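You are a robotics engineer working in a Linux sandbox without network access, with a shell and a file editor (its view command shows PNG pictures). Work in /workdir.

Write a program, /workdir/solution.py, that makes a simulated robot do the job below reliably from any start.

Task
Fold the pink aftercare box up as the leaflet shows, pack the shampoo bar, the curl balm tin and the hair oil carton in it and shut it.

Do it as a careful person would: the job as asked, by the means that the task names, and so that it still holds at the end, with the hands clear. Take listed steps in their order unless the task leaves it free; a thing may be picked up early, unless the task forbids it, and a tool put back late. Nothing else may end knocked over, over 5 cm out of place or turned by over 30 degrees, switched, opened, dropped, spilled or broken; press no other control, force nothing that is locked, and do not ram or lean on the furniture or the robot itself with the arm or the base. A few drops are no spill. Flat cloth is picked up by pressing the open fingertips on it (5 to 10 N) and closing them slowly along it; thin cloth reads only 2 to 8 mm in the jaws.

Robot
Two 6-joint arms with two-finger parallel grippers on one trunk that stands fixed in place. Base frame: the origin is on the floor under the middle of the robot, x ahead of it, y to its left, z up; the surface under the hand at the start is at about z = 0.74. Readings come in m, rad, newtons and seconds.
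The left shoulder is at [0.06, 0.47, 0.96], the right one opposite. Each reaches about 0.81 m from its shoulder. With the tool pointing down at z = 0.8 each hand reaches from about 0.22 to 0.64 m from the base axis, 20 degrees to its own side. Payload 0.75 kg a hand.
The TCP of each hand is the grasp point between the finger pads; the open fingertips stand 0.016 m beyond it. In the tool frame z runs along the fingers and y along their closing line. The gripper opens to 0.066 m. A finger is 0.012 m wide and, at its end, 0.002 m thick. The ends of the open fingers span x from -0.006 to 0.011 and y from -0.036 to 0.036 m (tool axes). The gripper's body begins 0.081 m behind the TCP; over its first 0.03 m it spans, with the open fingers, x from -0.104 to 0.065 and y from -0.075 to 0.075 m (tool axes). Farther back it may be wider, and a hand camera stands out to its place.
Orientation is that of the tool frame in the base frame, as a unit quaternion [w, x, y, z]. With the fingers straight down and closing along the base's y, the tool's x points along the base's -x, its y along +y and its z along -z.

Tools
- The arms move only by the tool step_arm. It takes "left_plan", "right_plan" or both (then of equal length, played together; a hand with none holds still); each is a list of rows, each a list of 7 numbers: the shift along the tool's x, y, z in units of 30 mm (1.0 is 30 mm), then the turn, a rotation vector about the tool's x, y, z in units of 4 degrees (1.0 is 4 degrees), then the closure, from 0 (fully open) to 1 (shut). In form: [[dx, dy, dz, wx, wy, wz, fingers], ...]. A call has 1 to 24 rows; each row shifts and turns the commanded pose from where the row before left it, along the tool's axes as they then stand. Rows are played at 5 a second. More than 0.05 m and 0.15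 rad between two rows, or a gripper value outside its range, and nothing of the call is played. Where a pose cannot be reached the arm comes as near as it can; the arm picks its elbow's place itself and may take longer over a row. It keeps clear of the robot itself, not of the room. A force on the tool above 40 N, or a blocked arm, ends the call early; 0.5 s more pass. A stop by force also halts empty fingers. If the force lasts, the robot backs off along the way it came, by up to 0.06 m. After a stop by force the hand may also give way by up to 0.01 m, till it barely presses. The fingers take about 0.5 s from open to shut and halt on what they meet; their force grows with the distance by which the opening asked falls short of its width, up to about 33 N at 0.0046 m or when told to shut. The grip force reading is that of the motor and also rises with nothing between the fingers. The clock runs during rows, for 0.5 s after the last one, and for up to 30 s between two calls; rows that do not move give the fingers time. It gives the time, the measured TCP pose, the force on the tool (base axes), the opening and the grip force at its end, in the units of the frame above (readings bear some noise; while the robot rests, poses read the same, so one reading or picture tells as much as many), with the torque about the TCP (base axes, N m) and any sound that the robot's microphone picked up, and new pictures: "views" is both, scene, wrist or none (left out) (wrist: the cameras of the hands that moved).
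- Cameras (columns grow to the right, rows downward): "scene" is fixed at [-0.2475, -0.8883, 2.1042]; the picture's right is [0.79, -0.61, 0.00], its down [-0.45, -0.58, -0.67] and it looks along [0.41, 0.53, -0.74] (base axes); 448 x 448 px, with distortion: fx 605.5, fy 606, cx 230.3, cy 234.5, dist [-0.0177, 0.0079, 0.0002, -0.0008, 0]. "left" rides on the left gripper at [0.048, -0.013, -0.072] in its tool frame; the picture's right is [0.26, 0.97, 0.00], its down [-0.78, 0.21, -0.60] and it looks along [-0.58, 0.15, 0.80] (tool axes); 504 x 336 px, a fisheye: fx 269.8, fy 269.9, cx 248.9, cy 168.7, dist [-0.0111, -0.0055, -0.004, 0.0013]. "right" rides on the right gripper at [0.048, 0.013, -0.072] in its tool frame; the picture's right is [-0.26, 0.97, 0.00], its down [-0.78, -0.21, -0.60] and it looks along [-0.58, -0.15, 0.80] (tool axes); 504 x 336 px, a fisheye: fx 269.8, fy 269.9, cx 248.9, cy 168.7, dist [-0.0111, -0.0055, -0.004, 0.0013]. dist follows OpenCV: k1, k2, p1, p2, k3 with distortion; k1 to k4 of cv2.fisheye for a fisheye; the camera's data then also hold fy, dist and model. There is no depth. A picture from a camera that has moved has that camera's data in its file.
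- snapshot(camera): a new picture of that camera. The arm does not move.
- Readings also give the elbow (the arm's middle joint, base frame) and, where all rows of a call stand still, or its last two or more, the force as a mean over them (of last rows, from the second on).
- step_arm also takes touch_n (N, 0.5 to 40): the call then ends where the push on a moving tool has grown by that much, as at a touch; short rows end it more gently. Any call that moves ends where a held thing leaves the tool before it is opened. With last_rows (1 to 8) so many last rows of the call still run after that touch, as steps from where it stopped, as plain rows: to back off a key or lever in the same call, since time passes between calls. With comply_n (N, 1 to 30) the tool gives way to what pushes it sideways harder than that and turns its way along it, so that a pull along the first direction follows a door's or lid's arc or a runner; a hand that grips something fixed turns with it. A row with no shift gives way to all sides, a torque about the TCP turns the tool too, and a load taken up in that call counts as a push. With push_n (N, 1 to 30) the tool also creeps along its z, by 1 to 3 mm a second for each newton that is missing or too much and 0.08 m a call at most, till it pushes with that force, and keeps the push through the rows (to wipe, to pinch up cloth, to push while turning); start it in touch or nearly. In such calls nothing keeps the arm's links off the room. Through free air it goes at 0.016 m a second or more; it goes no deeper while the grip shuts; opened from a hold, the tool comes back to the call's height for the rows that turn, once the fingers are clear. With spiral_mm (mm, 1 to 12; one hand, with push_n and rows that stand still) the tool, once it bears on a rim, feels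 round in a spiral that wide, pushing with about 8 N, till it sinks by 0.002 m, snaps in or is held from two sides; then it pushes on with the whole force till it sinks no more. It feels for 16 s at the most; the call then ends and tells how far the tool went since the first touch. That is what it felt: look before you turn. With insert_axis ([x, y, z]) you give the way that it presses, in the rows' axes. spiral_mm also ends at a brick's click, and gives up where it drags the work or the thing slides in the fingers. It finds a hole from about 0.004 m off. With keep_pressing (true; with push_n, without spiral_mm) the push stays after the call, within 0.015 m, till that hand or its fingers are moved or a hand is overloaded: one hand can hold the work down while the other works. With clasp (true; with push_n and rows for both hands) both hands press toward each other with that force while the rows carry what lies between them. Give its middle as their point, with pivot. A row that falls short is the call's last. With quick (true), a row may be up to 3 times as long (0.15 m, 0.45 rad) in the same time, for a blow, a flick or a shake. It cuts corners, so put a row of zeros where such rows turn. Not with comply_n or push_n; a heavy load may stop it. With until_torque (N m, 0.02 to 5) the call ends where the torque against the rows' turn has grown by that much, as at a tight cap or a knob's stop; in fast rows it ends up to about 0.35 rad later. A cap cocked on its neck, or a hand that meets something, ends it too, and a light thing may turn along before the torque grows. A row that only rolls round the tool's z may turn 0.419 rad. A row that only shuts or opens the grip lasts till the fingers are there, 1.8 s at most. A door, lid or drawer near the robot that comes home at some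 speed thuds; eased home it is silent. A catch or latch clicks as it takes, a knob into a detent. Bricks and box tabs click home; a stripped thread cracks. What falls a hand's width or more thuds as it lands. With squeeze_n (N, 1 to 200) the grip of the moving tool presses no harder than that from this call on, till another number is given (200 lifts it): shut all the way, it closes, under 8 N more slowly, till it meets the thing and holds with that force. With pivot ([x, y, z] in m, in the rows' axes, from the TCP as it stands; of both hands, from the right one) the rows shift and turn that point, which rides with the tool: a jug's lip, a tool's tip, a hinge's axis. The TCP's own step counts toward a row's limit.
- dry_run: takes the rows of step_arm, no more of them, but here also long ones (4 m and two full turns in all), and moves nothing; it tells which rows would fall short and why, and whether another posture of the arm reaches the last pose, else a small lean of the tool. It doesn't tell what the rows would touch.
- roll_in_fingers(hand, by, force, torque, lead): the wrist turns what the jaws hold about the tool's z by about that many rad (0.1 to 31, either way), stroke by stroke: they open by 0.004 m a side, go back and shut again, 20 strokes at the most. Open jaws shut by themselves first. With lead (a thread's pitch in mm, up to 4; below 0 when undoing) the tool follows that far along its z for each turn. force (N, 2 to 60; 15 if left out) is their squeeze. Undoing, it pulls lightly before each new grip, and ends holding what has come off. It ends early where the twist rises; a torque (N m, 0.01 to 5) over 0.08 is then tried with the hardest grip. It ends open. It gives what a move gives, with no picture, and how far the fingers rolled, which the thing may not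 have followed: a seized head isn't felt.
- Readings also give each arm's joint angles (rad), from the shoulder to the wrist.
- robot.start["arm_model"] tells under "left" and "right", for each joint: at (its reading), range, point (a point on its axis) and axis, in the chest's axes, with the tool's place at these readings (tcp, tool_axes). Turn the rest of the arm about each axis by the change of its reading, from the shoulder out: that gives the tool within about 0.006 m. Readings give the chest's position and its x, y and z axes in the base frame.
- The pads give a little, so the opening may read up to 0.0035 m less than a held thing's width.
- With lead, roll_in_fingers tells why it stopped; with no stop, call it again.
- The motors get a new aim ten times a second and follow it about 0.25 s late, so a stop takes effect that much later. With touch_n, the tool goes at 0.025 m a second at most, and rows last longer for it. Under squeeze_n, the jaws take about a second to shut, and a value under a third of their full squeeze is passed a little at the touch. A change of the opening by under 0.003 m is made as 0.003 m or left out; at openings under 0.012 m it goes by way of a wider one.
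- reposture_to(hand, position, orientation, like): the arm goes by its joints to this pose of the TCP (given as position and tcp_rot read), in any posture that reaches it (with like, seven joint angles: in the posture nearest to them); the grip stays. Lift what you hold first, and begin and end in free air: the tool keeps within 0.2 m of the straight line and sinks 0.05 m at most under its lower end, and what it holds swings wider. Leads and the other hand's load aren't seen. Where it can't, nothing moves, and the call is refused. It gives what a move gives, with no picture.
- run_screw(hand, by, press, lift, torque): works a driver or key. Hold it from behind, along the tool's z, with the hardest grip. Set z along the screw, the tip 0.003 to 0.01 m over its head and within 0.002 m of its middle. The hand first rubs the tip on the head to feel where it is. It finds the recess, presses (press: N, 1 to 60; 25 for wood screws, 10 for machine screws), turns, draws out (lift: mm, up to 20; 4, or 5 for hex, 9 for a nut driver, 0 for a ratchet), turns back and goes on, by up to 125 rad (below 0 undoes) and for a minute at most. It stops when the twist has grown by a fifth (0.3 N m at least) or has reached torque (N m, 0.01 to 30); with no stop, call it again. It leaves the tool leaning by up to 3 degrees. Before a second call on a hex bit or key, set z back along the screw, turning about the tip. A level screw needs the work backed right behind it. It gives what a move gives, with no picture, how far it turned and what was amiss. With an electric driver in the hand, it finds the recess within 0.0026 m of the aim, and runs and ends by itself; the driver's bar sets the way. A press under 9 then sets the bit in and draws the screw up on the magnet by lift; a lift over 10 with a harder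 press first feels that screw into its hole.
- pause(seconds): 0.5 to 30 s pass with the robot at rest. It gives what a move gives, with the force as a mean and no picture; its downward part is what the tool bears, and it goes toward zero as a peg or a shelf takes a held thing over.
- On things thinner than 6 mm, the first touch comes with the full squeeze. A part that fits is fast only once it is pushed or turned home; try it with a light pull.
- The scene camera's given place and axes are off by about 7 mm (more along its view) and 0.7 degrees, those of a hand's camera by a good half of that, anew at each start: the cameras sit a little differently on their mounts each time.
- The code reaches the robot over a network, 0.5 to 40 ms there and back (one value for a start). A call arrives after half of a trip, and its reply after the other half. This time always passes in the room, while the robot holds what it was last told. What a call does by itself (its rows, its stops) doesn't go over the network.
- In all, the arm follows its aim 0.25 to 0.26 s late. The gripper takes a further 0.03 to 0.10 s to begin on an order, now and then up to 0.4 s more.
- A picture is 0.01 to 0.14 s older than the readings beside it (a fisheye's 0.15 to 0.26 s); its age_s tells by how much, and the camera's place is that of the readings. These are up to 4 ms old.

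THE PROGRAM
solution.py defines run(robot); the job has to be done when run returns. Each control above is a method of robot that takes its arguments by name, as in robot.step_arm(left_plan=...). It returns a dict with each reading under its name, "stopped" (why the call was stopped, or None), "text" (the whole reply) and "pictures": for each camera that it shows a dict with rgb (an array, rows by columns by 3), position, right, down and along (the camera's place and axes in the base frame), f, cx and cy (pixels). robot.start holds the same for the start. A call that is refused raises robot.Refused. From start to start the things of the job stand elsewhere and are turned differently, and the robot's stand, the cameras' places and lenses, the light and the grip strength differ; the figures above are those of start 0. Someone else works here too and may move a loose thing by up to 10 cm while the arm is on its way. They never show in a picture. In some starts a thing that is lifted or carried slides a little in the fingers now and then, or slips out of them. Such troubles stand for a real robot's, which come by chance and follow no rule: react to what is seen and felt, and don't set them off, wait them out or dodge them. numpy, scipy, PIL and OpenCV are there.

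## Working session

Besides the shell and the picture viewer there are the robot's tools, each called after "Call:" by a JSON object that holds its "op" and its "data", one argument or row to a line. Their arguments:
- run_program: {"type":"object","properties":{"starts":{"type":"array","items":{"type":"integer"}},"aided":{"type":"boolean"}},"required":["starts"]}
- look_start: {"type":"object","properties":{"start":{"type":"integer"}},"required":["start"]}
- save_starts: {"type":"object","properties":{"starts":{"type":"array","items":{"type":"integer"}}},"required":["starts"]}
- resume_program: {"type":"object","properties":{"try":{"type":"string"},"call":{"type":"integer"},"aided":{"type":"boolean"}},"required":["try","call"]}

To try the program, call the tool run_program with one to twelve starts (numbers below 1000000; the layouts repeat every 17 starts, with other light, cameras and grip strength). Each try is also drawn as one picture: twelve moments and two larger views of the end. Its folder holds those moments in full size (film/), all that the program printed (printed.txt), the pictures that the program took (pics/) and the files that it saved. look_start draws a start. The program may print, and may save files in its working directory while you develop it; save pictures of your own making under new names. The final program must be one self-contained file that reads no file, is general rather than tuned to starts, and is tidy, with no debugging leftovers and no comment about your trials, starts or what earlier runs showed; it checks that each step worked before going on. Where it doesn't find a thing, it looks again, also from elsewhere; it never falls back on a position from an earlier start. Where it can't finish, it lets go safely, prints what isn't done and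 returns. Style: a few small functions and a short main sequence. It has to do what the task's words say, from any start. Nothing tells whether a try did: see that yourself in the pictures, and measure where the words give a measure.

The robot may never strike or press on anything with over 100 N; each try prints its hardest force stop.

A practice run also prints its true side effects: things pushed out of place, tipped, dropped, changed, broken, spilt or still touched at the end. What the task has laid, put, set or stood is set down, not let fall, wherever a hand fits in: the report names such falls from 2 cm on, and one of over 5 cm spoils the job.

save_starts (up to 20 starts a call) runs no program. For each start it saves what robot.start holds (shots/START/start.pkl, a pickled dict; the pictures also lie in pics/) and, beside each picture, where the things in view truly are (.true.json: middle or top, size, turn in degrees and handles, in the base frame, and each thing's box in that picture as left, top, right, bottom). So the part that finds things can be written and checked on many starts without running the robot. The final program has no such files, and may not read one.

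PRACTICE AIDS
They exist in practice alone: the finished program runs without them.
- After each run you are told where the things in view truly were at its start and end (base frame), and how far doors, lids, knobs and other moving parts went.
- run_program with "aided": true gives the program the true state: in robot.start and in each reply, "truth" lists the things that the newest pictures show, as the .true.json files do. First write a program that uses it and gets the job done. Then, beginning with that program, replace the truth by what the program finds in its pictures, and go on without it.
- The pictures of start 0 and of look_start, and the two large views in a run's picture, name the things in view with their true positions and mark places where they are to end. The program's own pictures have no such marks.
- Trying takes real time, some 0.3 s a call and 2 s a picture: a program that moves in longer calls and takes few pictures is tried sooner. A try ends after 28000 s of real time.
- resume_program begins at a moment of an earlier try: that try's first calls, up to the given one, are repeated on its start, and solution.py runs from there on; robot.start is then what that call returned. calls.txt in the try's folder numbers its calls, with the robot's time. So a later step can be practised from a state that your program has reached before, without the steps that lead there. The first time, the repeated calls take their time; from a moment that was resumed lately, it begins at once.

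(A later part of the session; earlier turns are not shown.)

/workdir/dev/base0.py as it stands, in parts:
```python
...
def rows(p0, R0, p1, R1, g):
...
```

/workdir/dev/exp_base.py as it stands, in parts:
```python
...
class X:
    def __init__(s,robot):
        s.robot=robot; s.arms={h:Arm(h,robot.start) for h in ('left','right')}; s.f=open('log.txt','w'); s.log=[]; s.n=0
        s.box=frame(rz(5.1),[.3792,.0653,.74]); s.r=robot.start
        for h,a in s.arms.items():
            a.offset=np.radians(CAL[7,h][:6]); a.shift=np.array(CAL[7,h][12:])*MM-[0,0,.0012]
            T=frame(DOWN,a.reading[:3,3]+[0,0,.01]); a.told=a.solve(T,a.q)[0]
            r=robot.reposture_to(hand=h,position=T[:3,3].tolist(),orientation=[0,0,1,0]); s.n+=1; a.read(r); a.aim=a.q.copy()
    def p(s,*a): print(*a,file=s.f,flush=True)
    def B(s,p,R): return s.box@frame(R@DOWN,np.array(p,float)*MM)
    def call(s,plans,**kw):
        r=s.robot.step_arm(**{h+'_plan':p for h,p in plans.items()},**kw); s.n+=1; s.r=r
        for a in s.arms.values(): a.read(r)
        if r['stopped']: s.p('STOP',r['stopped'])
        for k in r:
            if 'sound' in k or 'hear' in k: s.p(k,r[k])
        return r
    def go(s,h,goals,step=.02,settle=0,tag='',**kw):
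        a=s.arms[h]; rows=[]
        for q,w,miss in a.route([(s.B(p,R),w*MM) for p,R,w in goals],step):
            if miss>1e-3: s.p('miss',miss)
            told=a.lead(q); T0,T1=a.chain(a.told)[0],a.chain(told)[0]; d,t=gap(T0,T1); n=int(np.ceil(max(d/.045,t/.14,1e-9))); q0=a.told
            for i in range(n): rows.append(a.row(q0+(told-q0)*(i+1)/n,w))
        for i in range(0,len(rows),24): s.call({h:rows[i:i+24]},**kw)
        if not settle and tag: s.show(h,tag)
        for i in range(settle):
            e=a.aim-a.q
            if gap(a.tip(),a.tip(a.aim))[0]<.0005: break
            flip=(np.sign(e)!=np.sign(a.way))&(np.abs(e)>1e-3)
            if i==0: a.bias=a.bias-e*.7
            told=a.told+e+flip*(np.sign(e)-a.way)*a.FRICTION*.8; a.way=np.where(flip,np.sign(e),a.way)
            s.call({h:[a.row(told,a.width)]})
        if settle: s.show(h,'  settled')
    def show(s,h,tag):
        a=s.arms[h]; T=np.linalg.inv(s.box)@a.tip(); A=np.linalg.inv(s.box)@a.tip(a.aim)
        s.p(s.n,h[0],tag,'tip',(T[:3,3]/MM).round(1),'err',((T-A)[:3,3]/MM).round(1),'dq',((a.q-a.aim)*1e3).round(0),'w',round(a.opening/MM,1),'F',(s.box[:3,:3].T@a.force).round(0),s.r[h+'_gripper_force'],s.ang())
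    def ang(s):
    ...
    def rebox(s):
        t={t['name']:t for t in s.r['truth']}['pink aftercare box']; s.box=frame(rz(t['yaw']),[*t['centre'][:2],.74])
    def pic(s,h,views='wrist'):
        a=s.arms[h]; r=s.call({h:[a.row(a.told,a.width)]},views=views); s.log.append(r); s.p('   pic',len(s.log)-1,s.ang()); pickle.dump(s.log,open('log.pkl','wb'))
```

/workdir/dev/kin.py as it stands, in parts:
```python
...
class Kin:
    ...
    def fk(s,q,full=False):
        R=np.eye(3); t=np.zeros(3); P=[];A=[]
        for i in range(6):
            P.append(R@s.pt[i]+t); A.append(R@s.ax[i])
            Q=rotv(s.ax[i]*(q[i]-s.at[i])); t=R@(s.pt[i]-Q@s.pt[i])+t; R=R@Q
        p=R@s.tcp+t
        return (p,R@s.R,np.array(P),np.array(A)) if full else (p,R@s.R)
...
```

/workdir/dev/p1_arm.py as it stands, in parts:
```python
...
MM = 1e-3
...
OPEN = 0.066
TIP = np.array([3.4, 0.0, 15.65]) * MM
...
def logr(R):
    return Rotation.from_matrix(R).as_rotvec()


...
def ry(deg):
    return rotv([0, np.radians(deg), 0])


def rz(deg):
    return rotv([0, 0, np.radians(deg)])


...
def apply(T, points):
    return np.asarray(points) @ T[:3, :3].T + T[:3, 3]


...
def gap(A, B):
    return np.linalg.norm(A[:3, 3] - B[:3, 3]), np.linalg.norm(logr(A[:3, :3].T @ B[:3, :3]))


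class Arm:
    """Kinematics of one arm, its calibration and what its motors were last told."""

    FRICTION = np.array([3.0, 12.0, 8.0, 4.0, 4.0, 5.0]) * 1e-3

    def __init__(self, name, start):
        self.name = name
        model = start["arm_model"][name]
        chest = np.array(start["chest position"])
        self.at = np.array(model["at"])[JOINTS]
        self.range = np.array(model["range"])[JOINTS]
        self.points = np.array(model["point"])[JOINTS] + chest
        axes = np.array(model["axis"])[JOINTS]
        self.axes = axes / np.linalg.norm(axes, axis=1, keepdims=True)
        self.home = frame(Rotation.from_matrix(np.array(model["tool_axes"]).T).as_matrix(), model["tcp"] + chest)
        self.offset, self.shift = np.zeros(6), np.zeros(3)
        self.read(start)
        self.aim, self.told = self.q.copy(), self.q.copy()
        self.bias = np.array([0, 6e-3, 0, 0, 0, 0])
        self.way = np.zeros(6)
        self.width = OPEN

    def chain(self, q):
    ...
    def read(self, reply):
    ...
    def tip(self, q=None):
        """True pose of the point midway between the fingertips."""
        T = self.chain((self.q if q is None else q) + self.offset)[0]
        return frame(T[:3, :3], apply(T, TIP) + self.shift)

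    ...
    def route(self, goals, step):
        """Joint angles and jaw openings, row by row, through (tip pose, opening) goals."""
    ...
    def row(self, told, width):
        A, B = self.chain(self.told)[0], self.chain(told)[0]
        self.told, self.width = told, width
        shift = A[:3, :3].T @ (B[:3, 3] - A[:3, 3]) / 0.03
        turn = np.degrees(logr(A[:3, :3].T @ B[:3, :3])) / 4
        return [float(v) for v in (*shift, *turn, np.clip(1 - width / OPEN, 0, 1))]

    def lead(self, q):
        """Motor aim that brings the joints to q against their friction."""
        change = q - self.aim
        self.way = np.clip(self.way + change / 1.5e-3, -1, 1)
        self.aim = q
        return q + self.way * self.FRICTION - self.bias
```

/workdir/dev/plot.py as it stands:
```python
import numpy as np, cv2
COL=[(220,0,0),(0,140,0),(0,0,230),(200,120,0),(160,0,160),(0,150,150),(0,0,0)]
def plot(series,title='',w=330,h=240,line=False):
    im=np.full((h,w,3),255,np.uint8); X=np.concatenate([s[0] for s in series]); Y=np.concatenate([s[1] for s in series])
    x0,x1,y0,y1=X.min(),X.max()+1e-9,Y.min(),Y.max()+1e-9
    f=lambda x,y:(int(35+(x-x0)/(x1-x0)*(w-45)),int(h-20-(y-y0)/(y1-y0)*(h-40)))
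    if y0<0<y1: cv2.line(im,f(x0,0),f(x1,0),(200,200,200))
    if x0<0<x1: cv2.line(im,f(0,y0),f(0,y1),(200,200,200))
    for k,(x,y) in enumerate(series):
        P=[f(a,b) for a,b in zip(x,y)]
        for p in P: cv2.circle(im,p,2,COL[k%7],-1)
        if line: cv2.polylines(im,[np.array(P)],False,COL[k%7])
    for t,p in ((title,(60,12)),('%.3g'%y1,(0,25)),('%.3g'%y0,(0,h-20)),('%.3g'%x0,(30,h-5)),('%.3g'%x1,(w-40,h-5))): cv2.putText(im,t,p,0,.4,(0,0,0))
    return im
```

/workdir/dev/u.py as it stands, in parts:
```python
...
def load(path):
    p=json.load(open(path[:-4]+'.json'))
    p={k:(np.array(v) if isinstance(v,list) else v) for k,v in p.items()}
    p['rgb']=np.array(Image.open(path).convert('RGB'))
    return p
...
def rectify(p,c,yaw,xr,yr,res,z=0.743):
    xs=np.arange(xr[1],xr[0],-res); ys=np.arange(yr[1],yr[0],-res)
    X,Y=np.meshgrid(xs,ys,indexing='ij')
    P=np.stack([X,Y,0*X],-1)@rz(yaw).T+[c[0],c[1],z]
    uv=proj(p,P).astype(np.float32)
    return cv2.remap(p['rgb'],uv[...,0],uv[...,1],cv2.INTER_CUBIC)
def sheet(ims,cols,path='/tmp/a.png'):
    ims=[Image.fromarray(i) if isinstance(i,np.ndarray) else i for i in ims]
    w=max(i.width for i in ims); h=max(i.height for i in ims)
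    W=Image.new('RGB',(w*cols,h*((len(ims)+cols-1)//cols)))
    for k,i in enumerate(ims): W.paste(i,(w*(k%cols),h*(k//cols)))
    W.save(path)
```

View /tmp/a.png

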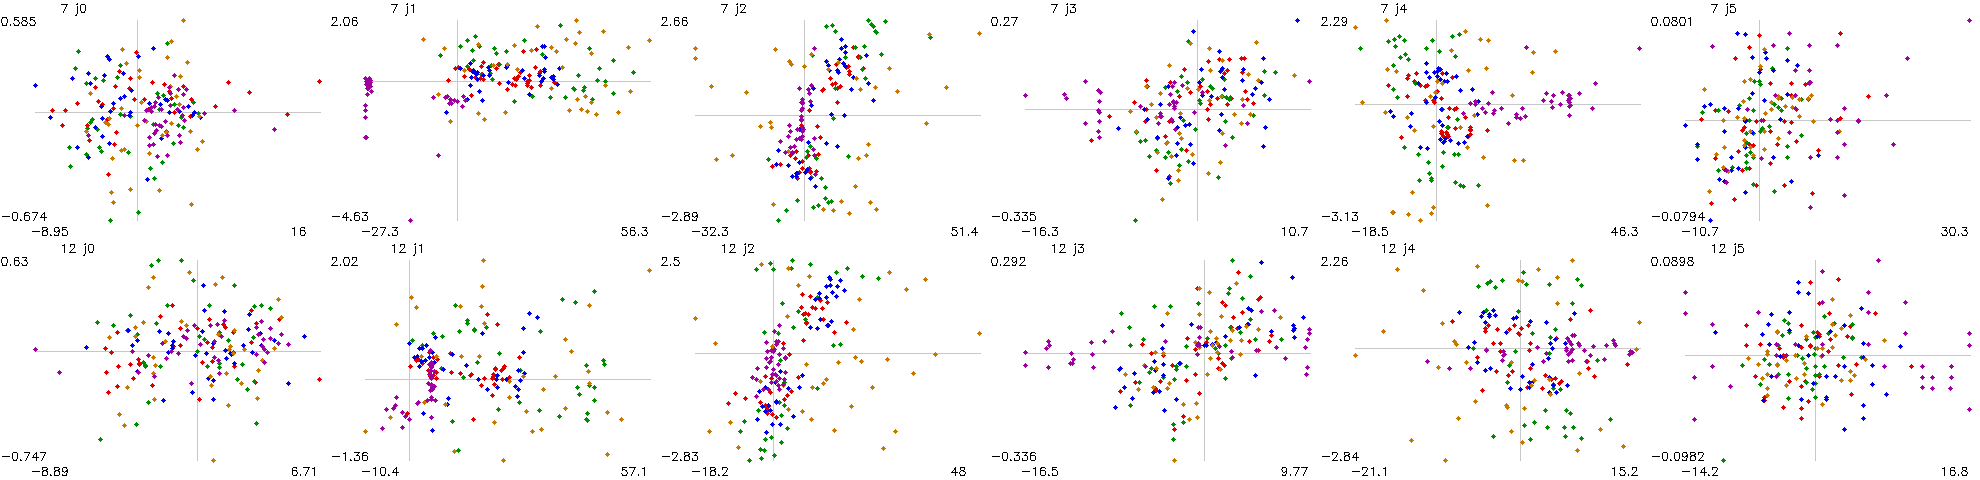

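```bash
cd /workdir/dev; cat > top.py <<'E'
import sys
from u import *
ims=[]
for s in map(int,sys.argv[1:]):
    p=load(f'/workdir/shots/{s}/pics/000_scene.png')
    im=np.ascontiguousarray(rectify(p,(0,0),0,(0.0,.85),(-.55,.6),.002))
    for x in np.arange(0,.85,.1): cv2.line(im,(0,int((.85-x)/.002)),(8,int((.85-x)/.002)),(0,255,0)); cv2.putText(im,'%.1f'%x,(8,int((.85-x)/.002)),0,.35,(0,255,0))
    for y in np.arange(-.5,.6,.1): cv2.putText(im,'|%.1f'%y,(int((.6-y)/.002),10),0,.35,(0,255,0))
    cv2.putText(im,str(s),(40,40),0,.7,(255,255,0),2); ims.append(im)
sheet(ims,min(3,len(ims)))
E
python3 top.py 7 1 3 9 10 16
```

```text
(no output)
```

View /tmp/a.png

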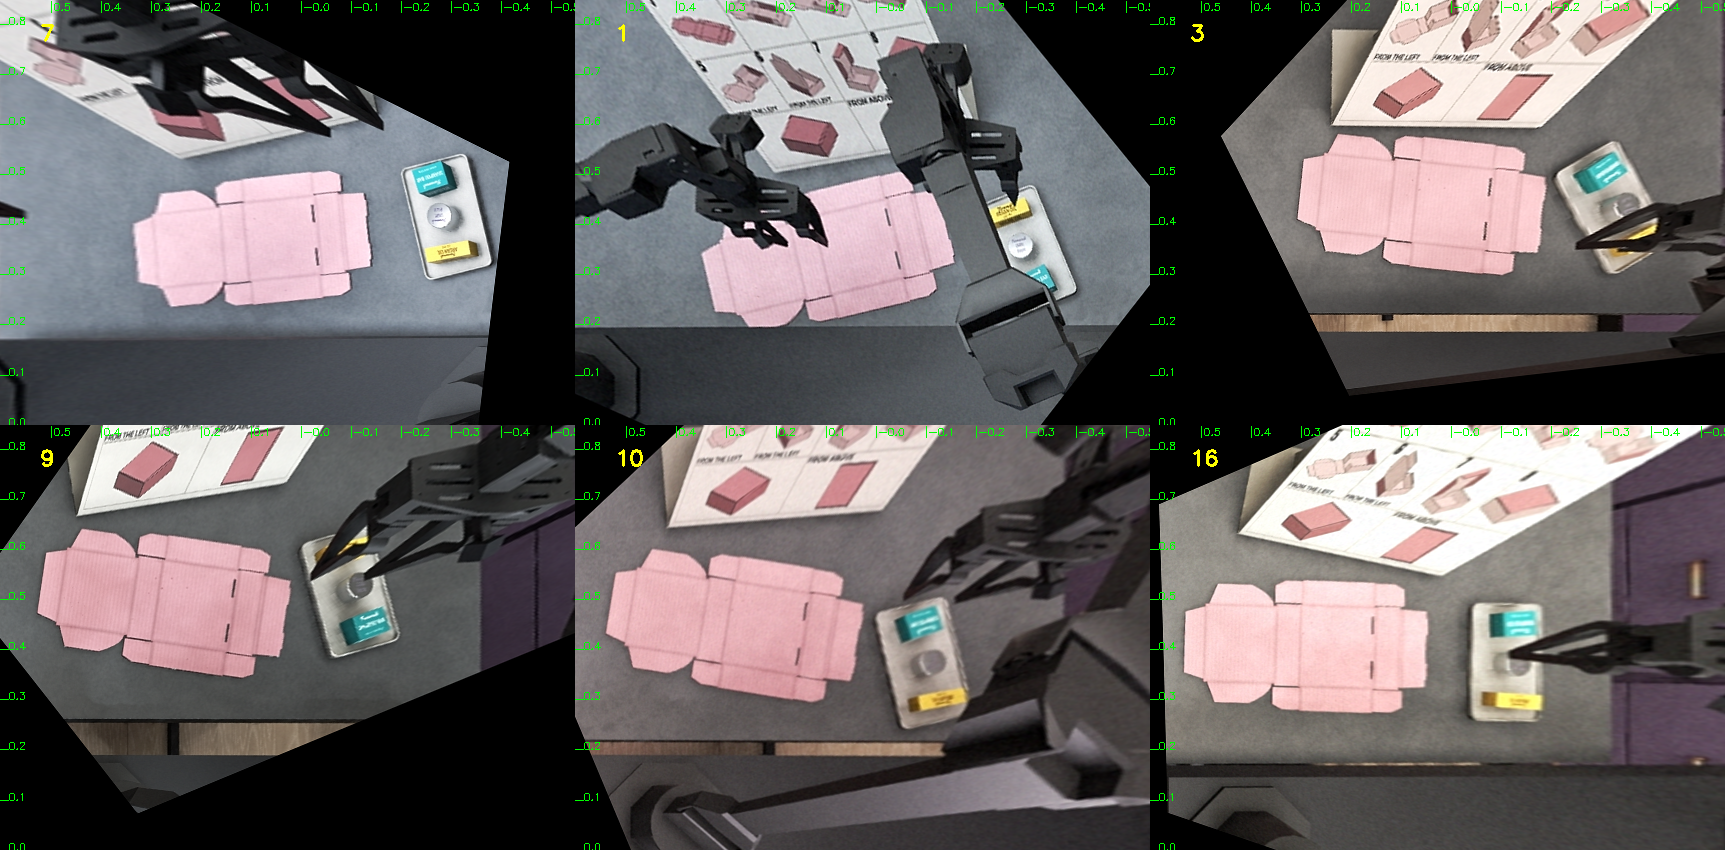

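```bash
cd /workdir/dev; python3 - <<'E'
s=open('p1_arm.py').read()
s=s.replace('''    FRICTION = np.array([3.0, 12.0, 8.0, 4.0, 4.0, 5.0]) * 1e-3
''','''    SAG = np.array([0, 23, 20, 45, 45, 0]) * 1e-3
    DRAG = np.array([2.5, 2, 2, 3, 3, 2]) * 1e-3
    LOAD_DRAG = np.array([0, 13, 12, 30, 30, 0]) * 1e-3
''')
s=s.replace("self.bias = np.array([0, 6e-3, 0, 0, 0, 0])","self.bias = np.zeros(6)")
s=s[:s.index("    def lead(self, q)")]+'''    def lead(self, q):
        """Motor aim that brings the joints to q against their sag and friction."""
        tcp, points, axes = self.chain(q)
        masses = ((points[2], 2, 0.5), (points[4], 4, 0.5), (apply(tcp, [0, 0, -0.1]), 6, 1.0))
        load = sum(m * (np.arange(6) < n) * np.cross(axes, points - p)[:, 2] for p, n, m in masses)
        self.way = np.clip(self.way + (q - self.aim) / 1e-3, -1, 1)
        self.aim = q
        self.drag = self.DRAG + self.LOAD_DRAG * np.abs(load)
        return q + self.way * self.drag - self.SAG * load + self.bias
'''
open('p1_arm.py','w').write(s)
s=open('exp_base.py').read()
a=s.index("        if not settle and tag"); b=s.index("    def show")
s=s[:a]+'''        for i in range(settle):
            e=a.aim-a.q; d,t=gap(a.tip(),a.tip(a.aim))
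            if d<.0008 and t<.008: break
            move=np.abs(e)>1.5e-3; flip=move&(np.sign(e)!=np.sign(a.way))
            a.bias=a.bias+e*move*.8; a.way=np.where(move,np.sign(e),a.way)
            s.call({h:[a.row(a.lead(a.aim),a.width)]})
        if tag: s.show(h,tag+('/%d'%i if settle else ''))
'''+s[b:]
s=s.replace("a.read(r); a.aim=a.q.copy()","a.read(r); a.aim=a.q.copy(); a.lead(a.aim)")
open('exp_base.py','w').write(s)
E
cat p1_arm.py exp_base.py - > ../solution.py <<'E'

def run(robot):
    x=X(robot); D=[]
    x.go('right',[((-60,-330,200),rz(60),66)])
    for h,(px,py),R in (('left',(70,330),rz(0)),('right',(-125,-185),rz(0))):
        a=x.arms[h]
        x.go(h,[((px,py,120),R,30),((px,py,25),R,30)],tag='above')
        x.go(h,[((px,py,8),R,30)],step=.005,settle=4,tag='near')
        for z in (4,2,1,0,-1,-2,-3,-4,-6):
            x.go(h,[((px,py,z),R,30)]); x.call({h:[a.row(a.told,a.width)]*3}); x.show(h,'z%d'%z)
        q=a.told.copy()
        for j,amp in ((0,.015),(3,.02),(4,.02)):
            for k in (1,2,0,-1,-2,0):
                r=x.call({h:[a.row(q+np.eye(6)[j]*k*amp,a.width)]+[[0]*6+[1-a.width/OPEN]]*5})
                T,P,A=a.chain(a.q); tau=np.cross(A,T[:3,3]-P)@a.force+A@r[h+'_wrist_torque']
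                x.p('j',j,k,((a.q-a.told)*1e3).round(0),tau.round(2),a.force,(a.tip()[:3,3]/MM).round(1))
        x.go(h,[((px,py,150),R,30)])
E
```

```text
(no output)
```

Call:
{"op": "run_program", "data": {
  "starts": [7],
  "aided": true
}}

```text
start 7: the program ran to its end; ended at 120 s after 88 calls; force stops 0; side effects: none; picture: runs/007_start7/film.png
truly, at the start (base frame, m): pink aftercare box middle [0.379, 0.065, 0.741], turned 5.0 degrees; shampoo bar middle [0.49, -0.268, 0.754], turned 107.0 degrees; pink aftercare box inside top [0.379, 0.067, 0.743], turned 5.0 degrees; curl balm tin middle [0.414, -0.286, 0.754], turned 95.0 degrees; hair oil carton middle [0.343, -0.302, 0.754], turned 100.0 degrees; pink aftercare box left side middle [0.273, 0.056, 0.741], turned to -0.0 degrees (shut 90.0, open 0.0); pink aftercare box back wall middle [0.37, 0.166, 0.741], turned to -0.0 degrees (shut 90.0, open 0.0); pink aftercare box left back ear middle [0.265, 0.156, 0.741], turned to 0.0 degrees (shut 90.0, open 0.0); pink aftercare box front wall middle [0.388, -0.036, 0.741], turned to -0.0 degrees (shut 90.0, open 0.0); pink aftercare box right side middle [0.485, 0.075, 0.741], turned to -0.0 degrees (shut 90.0, open 0.0); pink aftercare box left front ear middle [0.283, -0.046, 0.741], turned to -0.0 degrees (shut 90.0, open 0.0); pink aftercare box wall top middle [0.391, -0.064, 0.741], turned to -0.0 degrees (shut 90.0, open 0.0); pink aftercare box right back ear middle [0.476, 0.175, 0.741], turned to 0.0 degrees (shut 90.0, open 0.0); goods tray middle [0.417, -0.285, 0.745], turned 103.0 degrees; pink aftercare box inner wall middle [0.393, -0.091, 0.741], turned to 0.0 degrees (shut 90.0, open 0.0); pink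 aftercare box right front ear middle [0.494, -0.028, 0.741], turned to -0.0 degrees (shut 90.0, open 0.0)
truly, at the end (base frame, m): pink aftercare box middle [0.379, 0.065, 0.741], turned 5.0 degrees; shampoo bar middle [0.49, -0.268, 0.754], turned 107.0 degrees; pink aftercare box inside top [0.379, 0.067, 0.743], turned 5.0 degrees; curl balm tin middle [0.414, -0.286, 0.754], turned 95.0 degrees; hair oil carton middle [0.343, -0.302, 0.754], turned 100.0 degrees; pink aftercare box left front ear middle [0.283, -0.046, 0.741], turned to -0.0 degrees (shut 90.0, open 0.0); pink aftercare box lid flap middle [0.354, 0.353, 0.741], turned to 0.0 degrees (shut 90.0, open 0.0); pink aftercare box inner wall middle [0.393, -0.091, 0.741], turned to 0.0 degrees (shut 90.0, open 0.0); pink aftercare box right lid wing middle [0.457, 0.273, 0.741], turned to 0.0 degrees (shut 90.0, open 0.0); pink aftercare box wall top middle [0.391, -0.064, 0.741], turned to -0.0 degrees (shut 90.0, open 0.0); pink aftercare box front wall middle [0.388, -0.036, 0.741], turned to -0.0 degrees (shut 90.0, open 0.0); pink aftercare box lid middle [0.362, 0.262, 0.741], turned to 0.0 degrees (shut 90.0, open 0.0); pink aftercare box left side middle [0.273, 0.056, 0.741], turned to -0.0 degrees (shut 90.0, open 0.0); goods tray middle [0.417, -0.285, 0.745], turned 103.0 degrees; pink aftercare box left lid wing middle [0.266, 0.256, 0.741], turned to 0.0 degrees (shut 90.0, open 0.0); pink aftercare box right back ear middle [0.476, 0.175, 0.741], turned to 0.0 degrees (shut 90.0, open 0.0)
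truly, parts that move: pink aftercare box left side turns from 90 (shut) to 0 (open) degrees: -0 at the start, -0 to -0 on the way, -0 at the end; pink aftercare box back wall turns from 90 (shut) to 0 (open) degrees: -0 at the start, -0 to -0 on the way, -0 at the end; pink aftercare box left back ear turns from 90 (shut) to 0 (open) degrees: 0 at the start, 0 to 0 on the way, 0 at the end; pink aftercare box front wall turns from 90 (shut) to 0 (open) degrees: -0 at the start, -0 to -0 on the way, -0 at the end; pink aftercare box right side turns from 90 (shut) to 0 (open) degrees: -0 at the start, -0 to -0 on the way, -0 at the end; pink aftercare box left front ear turns from 90 (shut) to 0 (open) degrees: -0 at the start, -0 to -0 on the way, -0 at the end; pink aftercare box wall top turns from 90 (shut) to 0 (open) degrees: -0 at the start, -0 to -0 on the way, -0 at the end; pink aftercare box right back ear turns from 90 (shut) to 0 (open) degrees: 0 at the start, 0 to 0 on the way, 0 at the end
```

```bash
cd /workdir; cat $(ls -d runs/* | tail -1)/log.txt
```

```text
4 l above tip [ 71.5 330.3  24.6] err [ 1.5  0.3 -0.4] dq [-3.  5. -7.  3.  4. -5.] w 29.0 F [ 1. -1.  2.] 0.1 [0 0 0] 5 t0
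9 l near/3 tip [ 67.8 331.4   7. ] err [-2.2  1.4 -1. ] dq [-3.  2.  2.  3.  6. -1.] w 29.0 F [ 4. -1. -4.] 0.1 [0 0 0] 5 t0
11 l z4 tip [ 69.2 331.6   5.6] err [-0.8  1.6  1.6] dq [ -0.  -7.   5. -10.   2.  13.] w 29.0 F [ 1. -0.  1.] 0.1 [0 0 0] 5 t0
13 l z2 tip [ 68.6 331.9   2.2] err [-1.4  1.9  0.2] dq [ -0.  -3.   5. -10.   1.  13.] w 29.0 F [-0. -0.  3.] 0.0 [0 0 0] 5 t0
15 l z1 tip [ 68.5 331.7   0.8] err [-1.5  1.7 -0.2] dq [  0.  -3.   7. -10.  -3.  13.] w 29.0 F [0. 1. 2.] 0.0 [0 0 0] 5 t0
17 l z0 tip [ 68.  331.8   0.3] err [-2.   1.8  0.3] dq [  0.  -4.   7. -10.   0.  13.] w 29.0 F [1. 1. 2.] 0.2 [0 0 0] 5 t0
19 l z-1 tip [ 68.2 331.6  -0.9] err [-1.8  1.6  0.1] dq [  0.  -3.   7. -10.  -1.  13.] w 29.0 F [-0. -1.  2.] 0.1 [0 0 0] 5 t0
21 l z-2 tip [ 68.4 331.4  -1.2] err [-1.6  1.4  0.8] dq [  1.  -5.   7. -11.   0.   9.] w 28.8 F [-5.  1. 10.] 0.0 [0 0 0] 5 t0
23 l z-3 tip [ 68.4 331.4  -1.3] err [-1.6  1.4  1.7] dq [  1.  -8.   7. -11.   3.   9.] w 28.7 F [-6.  2. 12.] 0.0 [0 0 0] 5 t0
25 l z-4 tip [ 68.6 331.3  -1.3] err [-1.4  1.3  2.7] dq [  1. -10.   6. -10.   6.   9.] w 28.6 F [-8.  3. 15.] 0.1 [0 0 0] 5 t0
27 l z-6 tip [ 68.4 331.4  -1.4] err [-1.5  1.4  4.6] dq [  1. -15.   6. -11.  11.   8.] w 28.4 F [-12.   3.  23.] 0.0 [0 0 0] 5 t0
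j 0 1 [-16. -10.   5.  -6.  19.  -1.] [-0.93 -4.93  0.84 -0.18  1.83 -0.04] [-8.7  4.3 18.7] [417.9 401.4 738.7]
j 0 2 [-30. -10.   5. -13.  19.  -6.] [-2.17 -5.32  0.17 -0.61  1.59 -0.1 ] [-6.6  7.5 19.2] [418.  401.9 738.8]
j 0 0 [ -5. -10.   4.  -4.  19. -17.] [-0.88 -4.91  1.03 -0.41  1.91 -0.25] [-9.2  4.8 18.9] [418.1 402.3 738.6]
j 0 -1 [  9.  -9.   3.  -4.  21. -18.] [ 0.41 -3.89  1.8   0.06  2.06 -0.17] [-10.7   1.3  16.4] [418.  402.7 738.5]
j 0 -2 [ 23.  -9.   3.  -2.  20. -18.] [ 1.32 -6.05  0.23  0.26  2.02 -0.31] [-9.  -1.1 22.1] [418.2 402.8 738.3]
j 0 0 [ -5.  -9.   3.  -2.  21. -18.] [-0.3  -4.91  1.39 -0.09  2.09 -0.16] [-10.6   3.2  19.3] [418.  402.4 738.4]
j 3 1 [ -8.  -8.   3. -12.  21. -18.] [-0.68 -4.63  1.46 -0.36  2.05 -0.24] [-10.2   4.4  18.5] [417.9 402.2 738.3]
j 3 2 [-16.  -9.   3. -10.  19.   4.] [-1.5  -5.29  0.19 -0.69  1.65 -0.05] [-6.8  5.5 19.4] [418.5 402.1 738.5]
j 3 0 [ -7.  -9.   3.   3.  15. -13.] [-0.11 -5.72  0.6  -0.    2.05 -0.14] [-9.2  2.4 21.4] [419.3 401.9 738.5]
j 3 -1 [ -0.  -9.   3.   4.  14. -10.] [ 0.35 -6.28 -0.46  0.3   1.69 -0.04] [-7.   0.5 21.9] [419.7 401.9 738.7]
j 3 -2 [  4. -10.   3.  10.  12. -15.] [ 0.47 -6.83 -1.23  0.4   1.4   0.01] [-5.6 -0.2 22.6] [420.1 402.1 738.9]
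j 3 0 [ -3.  -9.   3.  -6.  14. -15.] [-0.3  -5.26  0.75 -0.2   1.89 -0.24] [-9.1  3.2 19.7] [419.6 401.8 738.6]
j 4 1 [-4. -9.  3. -6. -5. -6.] [-0.62 -5.71 -0.84 -0.04  1.04 -0.05] [-5.2  2.8 18.6] [419.5 402.  738.7]
j 4 2 [ -3.  -7.  -4.  -8. -12.   6.] [-0.07 -4.66 -2.5   0.05 -0.38 -0.03] [ 0.3  0.2 11.7] [419.1 402.2 738.9]
j 4 0 [-6. -7. -0. -6. 21.  3.] [-0.67 -6.4   0.45 -0.1   2.02 -0.1 ] [-9.7  3.9 23.2] [419.1 402.8 738.4]
j 4 -1 [ -6. -12.  10.  -6.  23. -11.] [-0.67 -7.62  0.52 -0.12  2.67 -0.18] [-10.9   4.4  28.5] [419.3 402.7 738.4]
j 4 -2 [ -5. -12.  11.  -6.  40. -22.] [-0.71 -7.86  2.73 -0.17  3.99 -0.21] [-17.5   5.8  32.9] [419.7 402.6 738.3]
j 4 0 [ -5. -13.  11.  -8.   2. -20.] [-0.58 -6.04  0.35 -0.11  1.82 -0.16] [-9.   3.7 21.8] [419.5 402.8 738.5]
47 r above tip [-127.2 -182.7   27.7] err [-2.2  2.3  2.7] dq [ 8. -6. -1. -0.  5. 14.] w 30.0 F [1. 1. 1.] 0.0 [0 0 0] 5 t0
51 r near/3 tip [-124.7 -184.7    7.9] err [ 0.3  0.3 -0.1] dq [ 0.  3. -5. -1.  6.  2.] w 30.0 F [ 1.  1. -4.] 0.0 [0 0 0] 5 t0
53 r z4 tip [-123.9 -182.2    7.2] err [1.1 2.8 3.2] dq [ 0. -6. -5.  5.  2. -2.] w 30.0 F [-2. -2.  1.] 0.1 [0 0 0] 5 t0
55 r z2 tip [-123.8 -181.8    4.6] err [1.2 3.2 2.6] dq [ 0. -4. -6.  5.  0. -3.] w 30.0 F [-1. -3.  2.] 0.0 [0 0 0] 5 t0
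57 r z1 tip [-123.6 -181.9    4. ] err [1.4 3.1 3. ] dq [ 0. -5. -6.  5.  2. -3.] w 30.0 F [-1. -1.  2.] 0.0 [0 0 0] 5 t0
59 r z0 tip [-123.8 -182.     2.6] err [1.2 3.  2.6] dq [ 0. -4. -6.  5.  2. -3.] w 30.0 F [-2. -1.  3.] 0.0 [0 0 0] 5 t0
61 r z-1 tip [-123.6 -182.1    1.6] err [1.4 2.9 2.6] dq [-0. -3. -7.  5.  2. -3.] w 30.0 F [-2. -2.  2.] 0.1 [0 0 0] 5 t0
63 r z-2 tip [-123.5 -181.8    0.9] err [1.5 3.2 2.9] dq [-0. -3. -8.  6.  4. -5.] w 30.0 F [-2. -3.  2.] 0.1 [0 0 0] 5 t0
65 r z-3 tip [-123.7 -181.9   -0.8] err [1.3 3.1 2.2] dq [-0. -1. -9.  6.  4. -5.] w 30.0 F [-2. -3.  3.] 0.1 [0 0 0] 5 t0
67 r z-4 tip [-123.5 -181.7   -1. ] err [1.5 3.3 3. ] dq [ 0. -3. -9.  6.  5. -5.] w 30.2 F [-3. -4.  6.] 1.3 [0 0 0] 5 t0
69 r z-6 tip [-123.5 -181.5   -1.1] err [1.5 3.5 4.9] dq [-1. -8. -9.  9. 10. -5.] w 30.7 F [-5. -4. 12.] 2.3 [0 0 0] 5 t0
j 0 1 [-10.   1.   5.  -4.  10.   4.] [-0.87 -2.35  1.43 -0.28  1.58  0.02] [-2.3 -7.7  9.9] [ 272.1 -126.3  738.9]
j 0 2 [-24.   1.   5.  -7.  10.   7.] [-1.57 -4.66 -0.44 -0.38  1.27  0.05] [ 0.5 -6.4 14.9] [ 272.2 -126.2  739. ]
j 0 0 [ 3.  2.  5.  3.  9. -7.] [-0.29 -4.26 -0.09 -0.16  1.37 -0.02] [-2.3 -5.2 14.1] [ 272.2 -126.1  738.8]
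j 0 -1 [17.  2.  4.  3. 10. -1.] [ 0.48 -3.42  0.96  0.16  1.71  0.03] [-5.1 -5.9 12.8] [ 272.4 -126.3  738.7]
j 0 -2 [31.  2.  4.  3. 11.  4.] [ 1.83 -4.02  0.55  0.57  1.66  0.02] [-7.7 -3.8 14.1] [ 272.9 -126.5  738.7]
j 0 0 [0. 2. 4. 7. 9. 2.] [ 0.06 -5.14 -0.33  0.05  1.62  0.05] [-3.3 -4.9 16.9] [ 272.7 -126.1  738.8]
j 3 1 [-2.  2.  3. -6. 11. -1.] [-0.27 -4.13  0.13 -0.24  1.41 -0.05] [-2.6 -5.7 13.9] [ 272.8 -126.   738.9]
j 3 2 [ -8.   2.   3. -10.  11.  -1.] [-0.75 -2.54  1.3  -0.44  1.5  -0.06] [-2.4 -7.6 10.2] [ 273.  -126.1  739.1]
j 3 0 [0. 2. 4. 5. 9. 9.] [ 0.47 -4.02 -0.34  0.32  1.12  0.15] [-3.7 -3.1 12.8] [ 272.9 -126.1  738.8]
j 3 -1 [ 6.  3.  4. 11.  9. -0.] [ 0.74 -4.33 -1.22  0.46  0.66  0.09] [-3.  -1.  12.4] [ 272.7 -126.   738.6]
j 3 -2 [ 12.   1.   5.  12.   3. -12.] [ 0.97 -4.83 -1.49  0.48  0.6  -0.04] [-3.2 -0.9 13.5] [ 273.3 -125.3  739. ]
j 3 0 [ 5.  1.  5. -5.  2. -5.] [ 0.48 -3.26 -0.64  0.12  0.76 -0.03] [-2.2 -1.5 10. ] [ 273.3 -124.9  739. ]
j 4 1 [ 2.  2.  4. -2. -7.  4.] [ 0.21 -1.21 -0.    0.05  0.23 -0.03] [-1.5 -1.5  3.6] [ 272.9 -127.   738.8]
j 4 2 [  1.   3.   2.  -2. -12.   7.] [ 0.33 -2.2  -1.79  0.15 -0.58 -0.02] [0.3 2.  4. ] [ 271.7 -129.4  738.9]
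j 4 0 [ 1.  2.  5.  0. 18. -3.] [-0.08 -5.74  0.22  0.01  1.86 -0.06] [-4.5 -7.9 19. ] [ 272.2 -128.2  738.8]
j 4 -1 [  2.   1.   6.  -0.  33. -20.] [-0.45 -5.33  1.91 -0.16  2.9  -0.16] [ -5.7 -12.1  20.6] [ 272.4 -127.5  738.8]
j 4 -2 [ 3. -3. 13.  2. 33. -0.] [-0.03 -5.94  2.26 -0.01  3.65  0.08] [ -7.6 -12.2  24.1] [ 272.9 -125.4  739.1]
j 4 0 [ 3.  2.  4. -4. 11.  6.] [ 0.09 -2.07  1.1  -0.04  1.25 -0.04] [-3.5 -5.4  8.3] [ 273.  -126.6  738.7]
```

```bash
cd /workdir/dev; cat > fric6.py <<'E'
from kin import *
from plot import plot
ims=[]
for s in (7,12):
    D=pickle.load(open(f'../runs/006_start{s}/D.pkl','rb'))
    G=[];
    for d in D:
        if d[1]=='': G.append([])
        G[-1].append(d)
    G=[g for g in G if len(g)>20 and g[1][1]=='step'][:3]
    for j in range(6): ims.append(plot([(np.array([d[2][j]-g[0][2][j] for d in g[0:27]])*1e3,np.array([d[3][j]-g[0][2][j] for d in g[0:27]])*1e3+k*15) for k,g in enumerate(G)],f'{s} q vs told j{j}',line=True,h=330))
sheet(ims,6)
E
python3 fric6.py; ls -la --time-style=full-iso ../runs/007_start7 | head; head -20 ../runs/007_start7/calls.txt
```

```text
total 1168
drwxr-xr-x  4 agent agent    4096 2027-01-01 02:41:38.419772198 +0000 .
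drwxr-xr-x 10 agent agent    4096 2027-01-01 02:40:25.859768729 +0000 ..
-rw-r--r--  1 agent agent    1679 1970-01-01 00:00:00.000000000 +0000 calls.txt
drwxr-xr-x  2 agent agent    4096 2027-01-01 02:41:38.411772197 +0000 film
-rw-r--r--  1 agent agent 1153555 1970-01-01 00:00:00.000000000 +0000 film.png
-rw-r--r--  1 agent agent    6816 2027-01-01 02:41:30.451114743 +0000 log.txt
drwxr-xr-x  2 agent agent    4096 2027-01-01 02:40:26.157593729 +0000 pics
-rw-r--r--  1 agent agent       0 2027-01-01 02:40:26.137990039 +0000 printed.txt
-rw-r--r--  1 agent agent    9594 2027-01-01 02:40:25.867069066 +0000 solution.py
1 0.7 s reposture_to
2 1.5 s reposture_to
3 4.8 s step_arm
4 9.7 s step_arm
5 11.0 s step_arm
6 11.7 s step_arm
7 12.4 s step_arm
8 13.1 s step_arm
9 13.8 s step_arm
10 14.5 s step_arm
11 15.6 s step_arm
12 16.3 s step_arm
13 17.4 s step_arm
14 18.1 s step_arm
15 19.2 s step_arm
16 19.9 s step_arm
17 21.1 s step_arm
18 21.8 s step_arm
19 22.9 s step_arm
20 23.6 s step_arm
```

View /tmp/a.png

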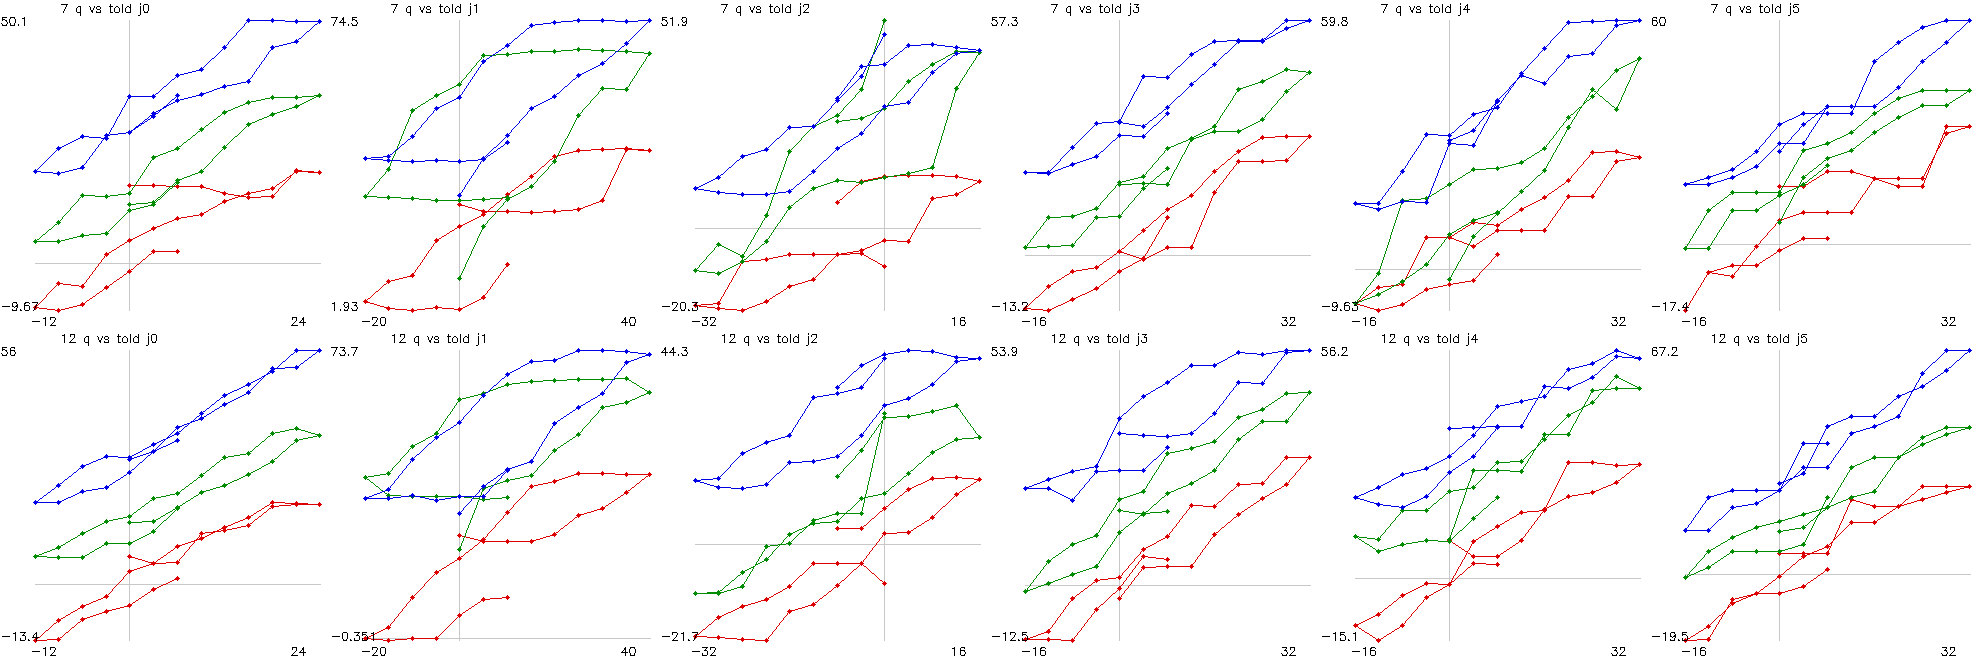

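```bash
cd /workdir/dev; cat > fric7.py <<'E'
from kin import *
from plot import plot
ims=[]
G=[];
for s in (7,12):
    D=pickle.load(open(f'../runs/006_start{s}/D.pkl','rb'))
    for d in D:
        if d[1]=='': G.append([])
        G[-1].append(d)
G=[g for g in G if len(g)>20 and g[1][1]=='step']
for gi in (0,1,2,4):
    g=G[gi]; k=Kin(g[0][0]); T=[k.fk(d[2]) for d in g[:27]]; A=[k.fk(d[3]) for d in g[:27]]
    step=np.cumsum([0]+[1]*8+[-1]*12+[1]*6)
    E=np.array([np.r_[(a[0]-t[0])*1e3,Rot.from_matrix(a[1]@t[1].T).as_rotvec()*1e3] for a,t in zip(A,T)])
    for j in range(6): ims.append(plot([(step[:9],E[:9,j]),(step[8:21],E[8:21,j]),(step[20:],E[20:,j])],f'{gi} '+'x y z rx ry rz'.split()[j],line=True,h=200))
sheet(ims,6)
E
python3 fric7.py
```

```text
(no output)
```

View /tmp/a.png

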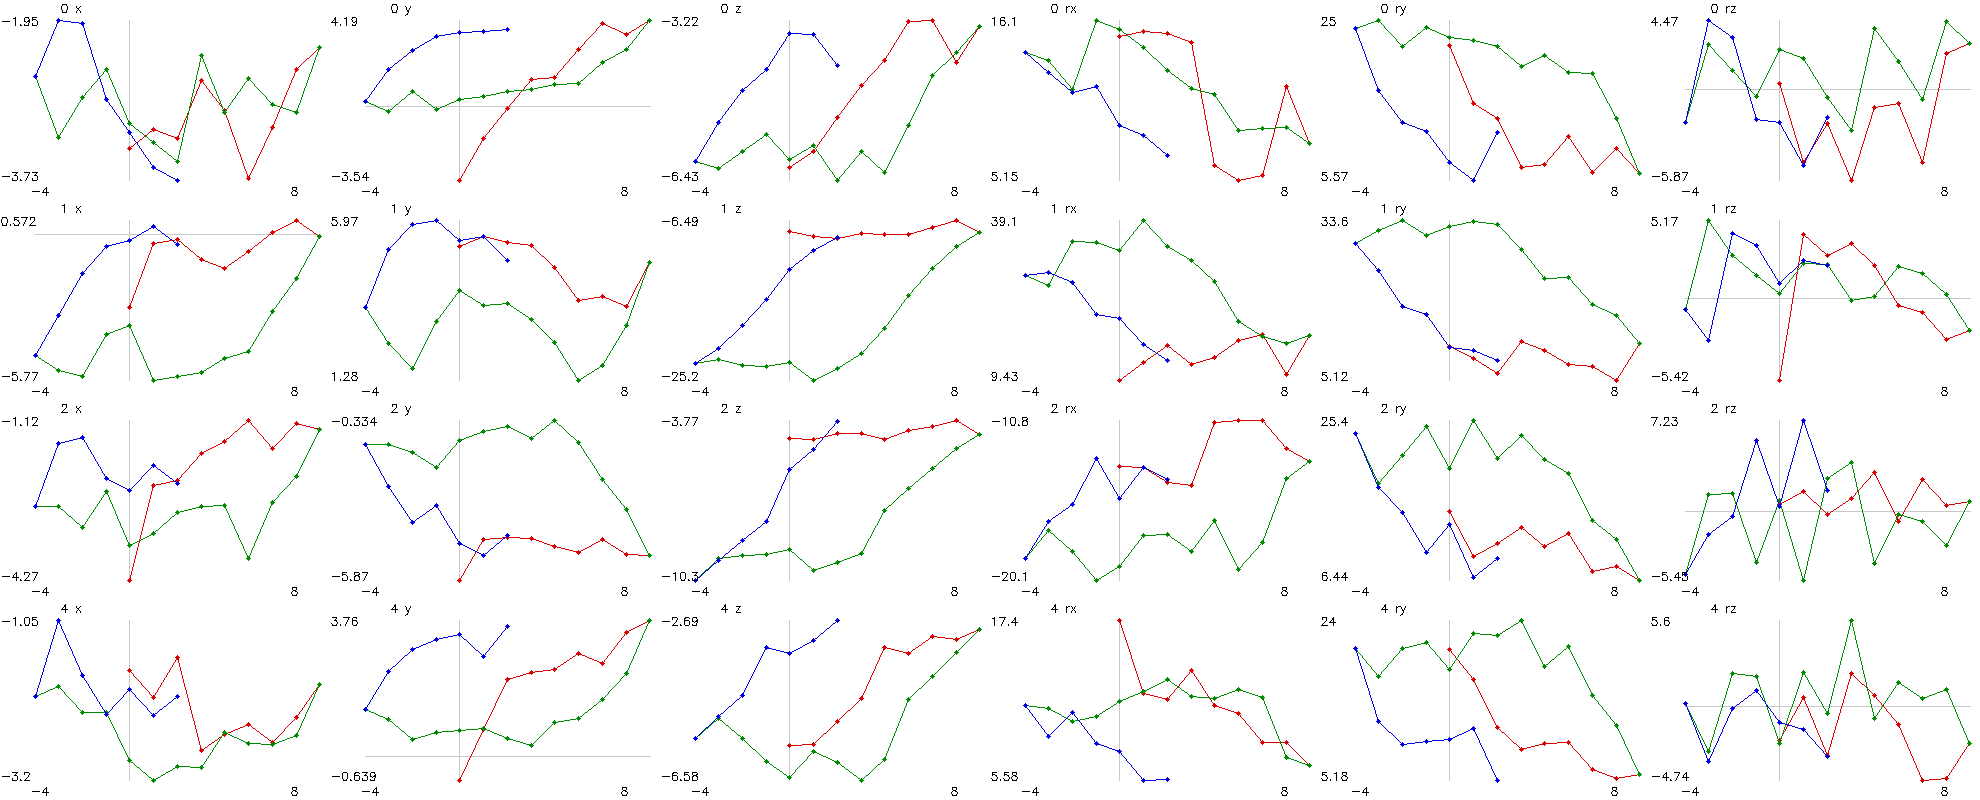

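```bash
cd /workdir/dev
python3 - <<'E'
s=open('p1_arm.py').read()
s=s.replace('''    SAG =''','''    STIFFNESS = np.array([62, 380, 230, 40, 85, 12])
    SAG =''')
s=s.replace("def lead(self, q):","def lead(self, q, push=np.zeros(3)):")
s=s.replace("        return q + self.way * self.drag - self.SAG * load + self.bias","""        effort = np.cross(axes, apply(tcp, TIP) - points) @ push / self.STIFFNESS
        return q + self.way * self.drag - self.SAG * load + self.bias + effort""")
s=s.replace("np.array([2.5, 2, 2, 3, 3, 2])","np.array([2, 2, 2, 2, 2, 0])")
open('p1_arm.py','w').write(s)
s=open('exp_base.py').read()
a=s.index("    def go("); b=s.index("    def show")
s=s[:a]+'''    def rows(s,h,goals,step=.02,push=None,shut=False):
        a=s.arms[h]; rows=[]; R=a.route([(s.B(p,R),w*MM) for p,R,w in goals],step); F0=s.F[h]; F1=F0 if push is None else s.box[:3,:3]@np.array(push,float); s.F[h]=F1
        for k,(q,w,miss) in enumerate(R):
            if miss>1e-3: s.p('miss',round(miss,4))
            told=a.lead(q,F0+(F1-F0)*(k+1)/len(R)); T0,T1=a.chain(a.told)[0],a.chain(told)[0]; d,t=gap(T0,T1); n=int(np.ceil(max(d/.045,t/.14,1e-9))); q0=a.told
            for i in range(n): rows.append(a.row(q0+(told-q0)*(i+1)/n,0 if shut else w))
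            a.width=w
        return rows
    def go(s,h,goals,step=.02,settle=0,tag='',push=None,shut=False,wait=0,**kw):
        a=s.arms[h]; rows=s.rows(h,goals,step,push,shut); rows+=[[0]*6+[rows[-1][6]]]*wait
        for i in range(0,len(rows),24): s.call({h:rows[i:i+24]},**kw)
        for i in range(settle):
            e=a.aim-a.q; d,t=gap(a.tip(),a.tip(a.aim))
            if d<.0012 and t<.009: break
            a.bias=a.bias+e*.8*(np.abs(e)>1e-3)
            s.call({h:[a.row(a.lead(a.aim,s.F[h]),a.width)]})
        if tag: s.show(h,tag+('/%d'%i if settle else ''))
'''+s[b:]
s=s.replace("s.log=[]; s.n=0","s.log=[]; s.n=0; s.F={h:np.zeros(3) for h in s.arms}").replace("-[0,0,.0012]","")
s=s.replace("'dq',((a.q-a.aim)*1e3).round(0),","'rot',np.degrees(logr(T[:3,:3]@A[:3,:3].T)).round(1),")
open('exp_base.py','w').write(s)
E
cat p1_arm.py exp_base.py - > ../solution.py <<'E'

def stroke(x,h,sx,S,N,tilts,gap_in=7,w=62,y=0,t0=-2.5):
    a=x.arms[h]; base=rz(-90 if h=='left' else 90); a.bias*=0
    def pose(t,w,z=3):
        R=ry(-sx*t); return (np.array([sx*(81.5-gap_in),y,z])+R@[sx*(w/2+1),0,0]-[sx,0,0],R@base,w)
    x.go(h,[pose(t0,w,70)],push=(0,0,0),squeeze_n=200); x.go(h,[pose(t0,w,9)],step=.01,settle=3,tag='near')
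    x.go(h,[pose(t0,w,3)],step=.003,tag='down'); x.go(h,[pose(t0,w,2.5)],push=(0,0,-N),wait=2,tag='press')
    x.go(h,[pose(t0,w-4,2.5)],shut=True,squeeze_n=S,wait=5,tag='squeeze')
    for t in tilts: x.go(h,[pose(t,a.opening/MM,2.5)],step=.015,shut=True,tag='tilt%d'%t)
    ww=min(a.opening/MM+8,66)
    x.go(h,[pose(t,ww,4)],push=(0,0,0),squeeze_n=200,wait=2,tag='open')
    p,R,_=pose(t,ww,4); x.go(h,[(p+ry(-sx*t)@[0,0,40]+[0,0,10],R,66),pose(0,66,80)],tag='up'); x.pic(h); x.rebox()

def run(robot):
    x=X(robot)
    x.go('right',[((-60,-330,200),rz(60),66)])
    h='left'; a=x.arms[h]
    x.go(h,[((0,0,120),rz(-90),30)]); x.pic(h)
    for p in ((0,0),(0,345)):
        x.go(h,[((*p,50),rz(-90),30)],push=(0,0,0));x.go(h,[((*p,9),rz(-90),30)],step=.01,settle=3,tag='near')
        x.go(h,[((*p,3 if p[1]==0 else 0),rz(-90),30)],tag='down')
        for N in (4,8,12): x.go(h,[((*p,3 if p[1]==0 else 0),rz(-90),30)],push=(0,0,-N),wait=3,tag='N%d'%N)
        x.go(h,[((*p,50),rz(-90),30)],push=(0,0,0)); a.bias*=0
    x.go(h,[((0,0,120),rz(-90),66)]); x.pic(h)
    stroke(x,h,1,10,10,(10,25,40,55))
    stroke(x,h,1,10,10,(10,25,40,55))
    stroke(x,h,-1,10,10,(50,))
E
```

```text
(no output)
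```

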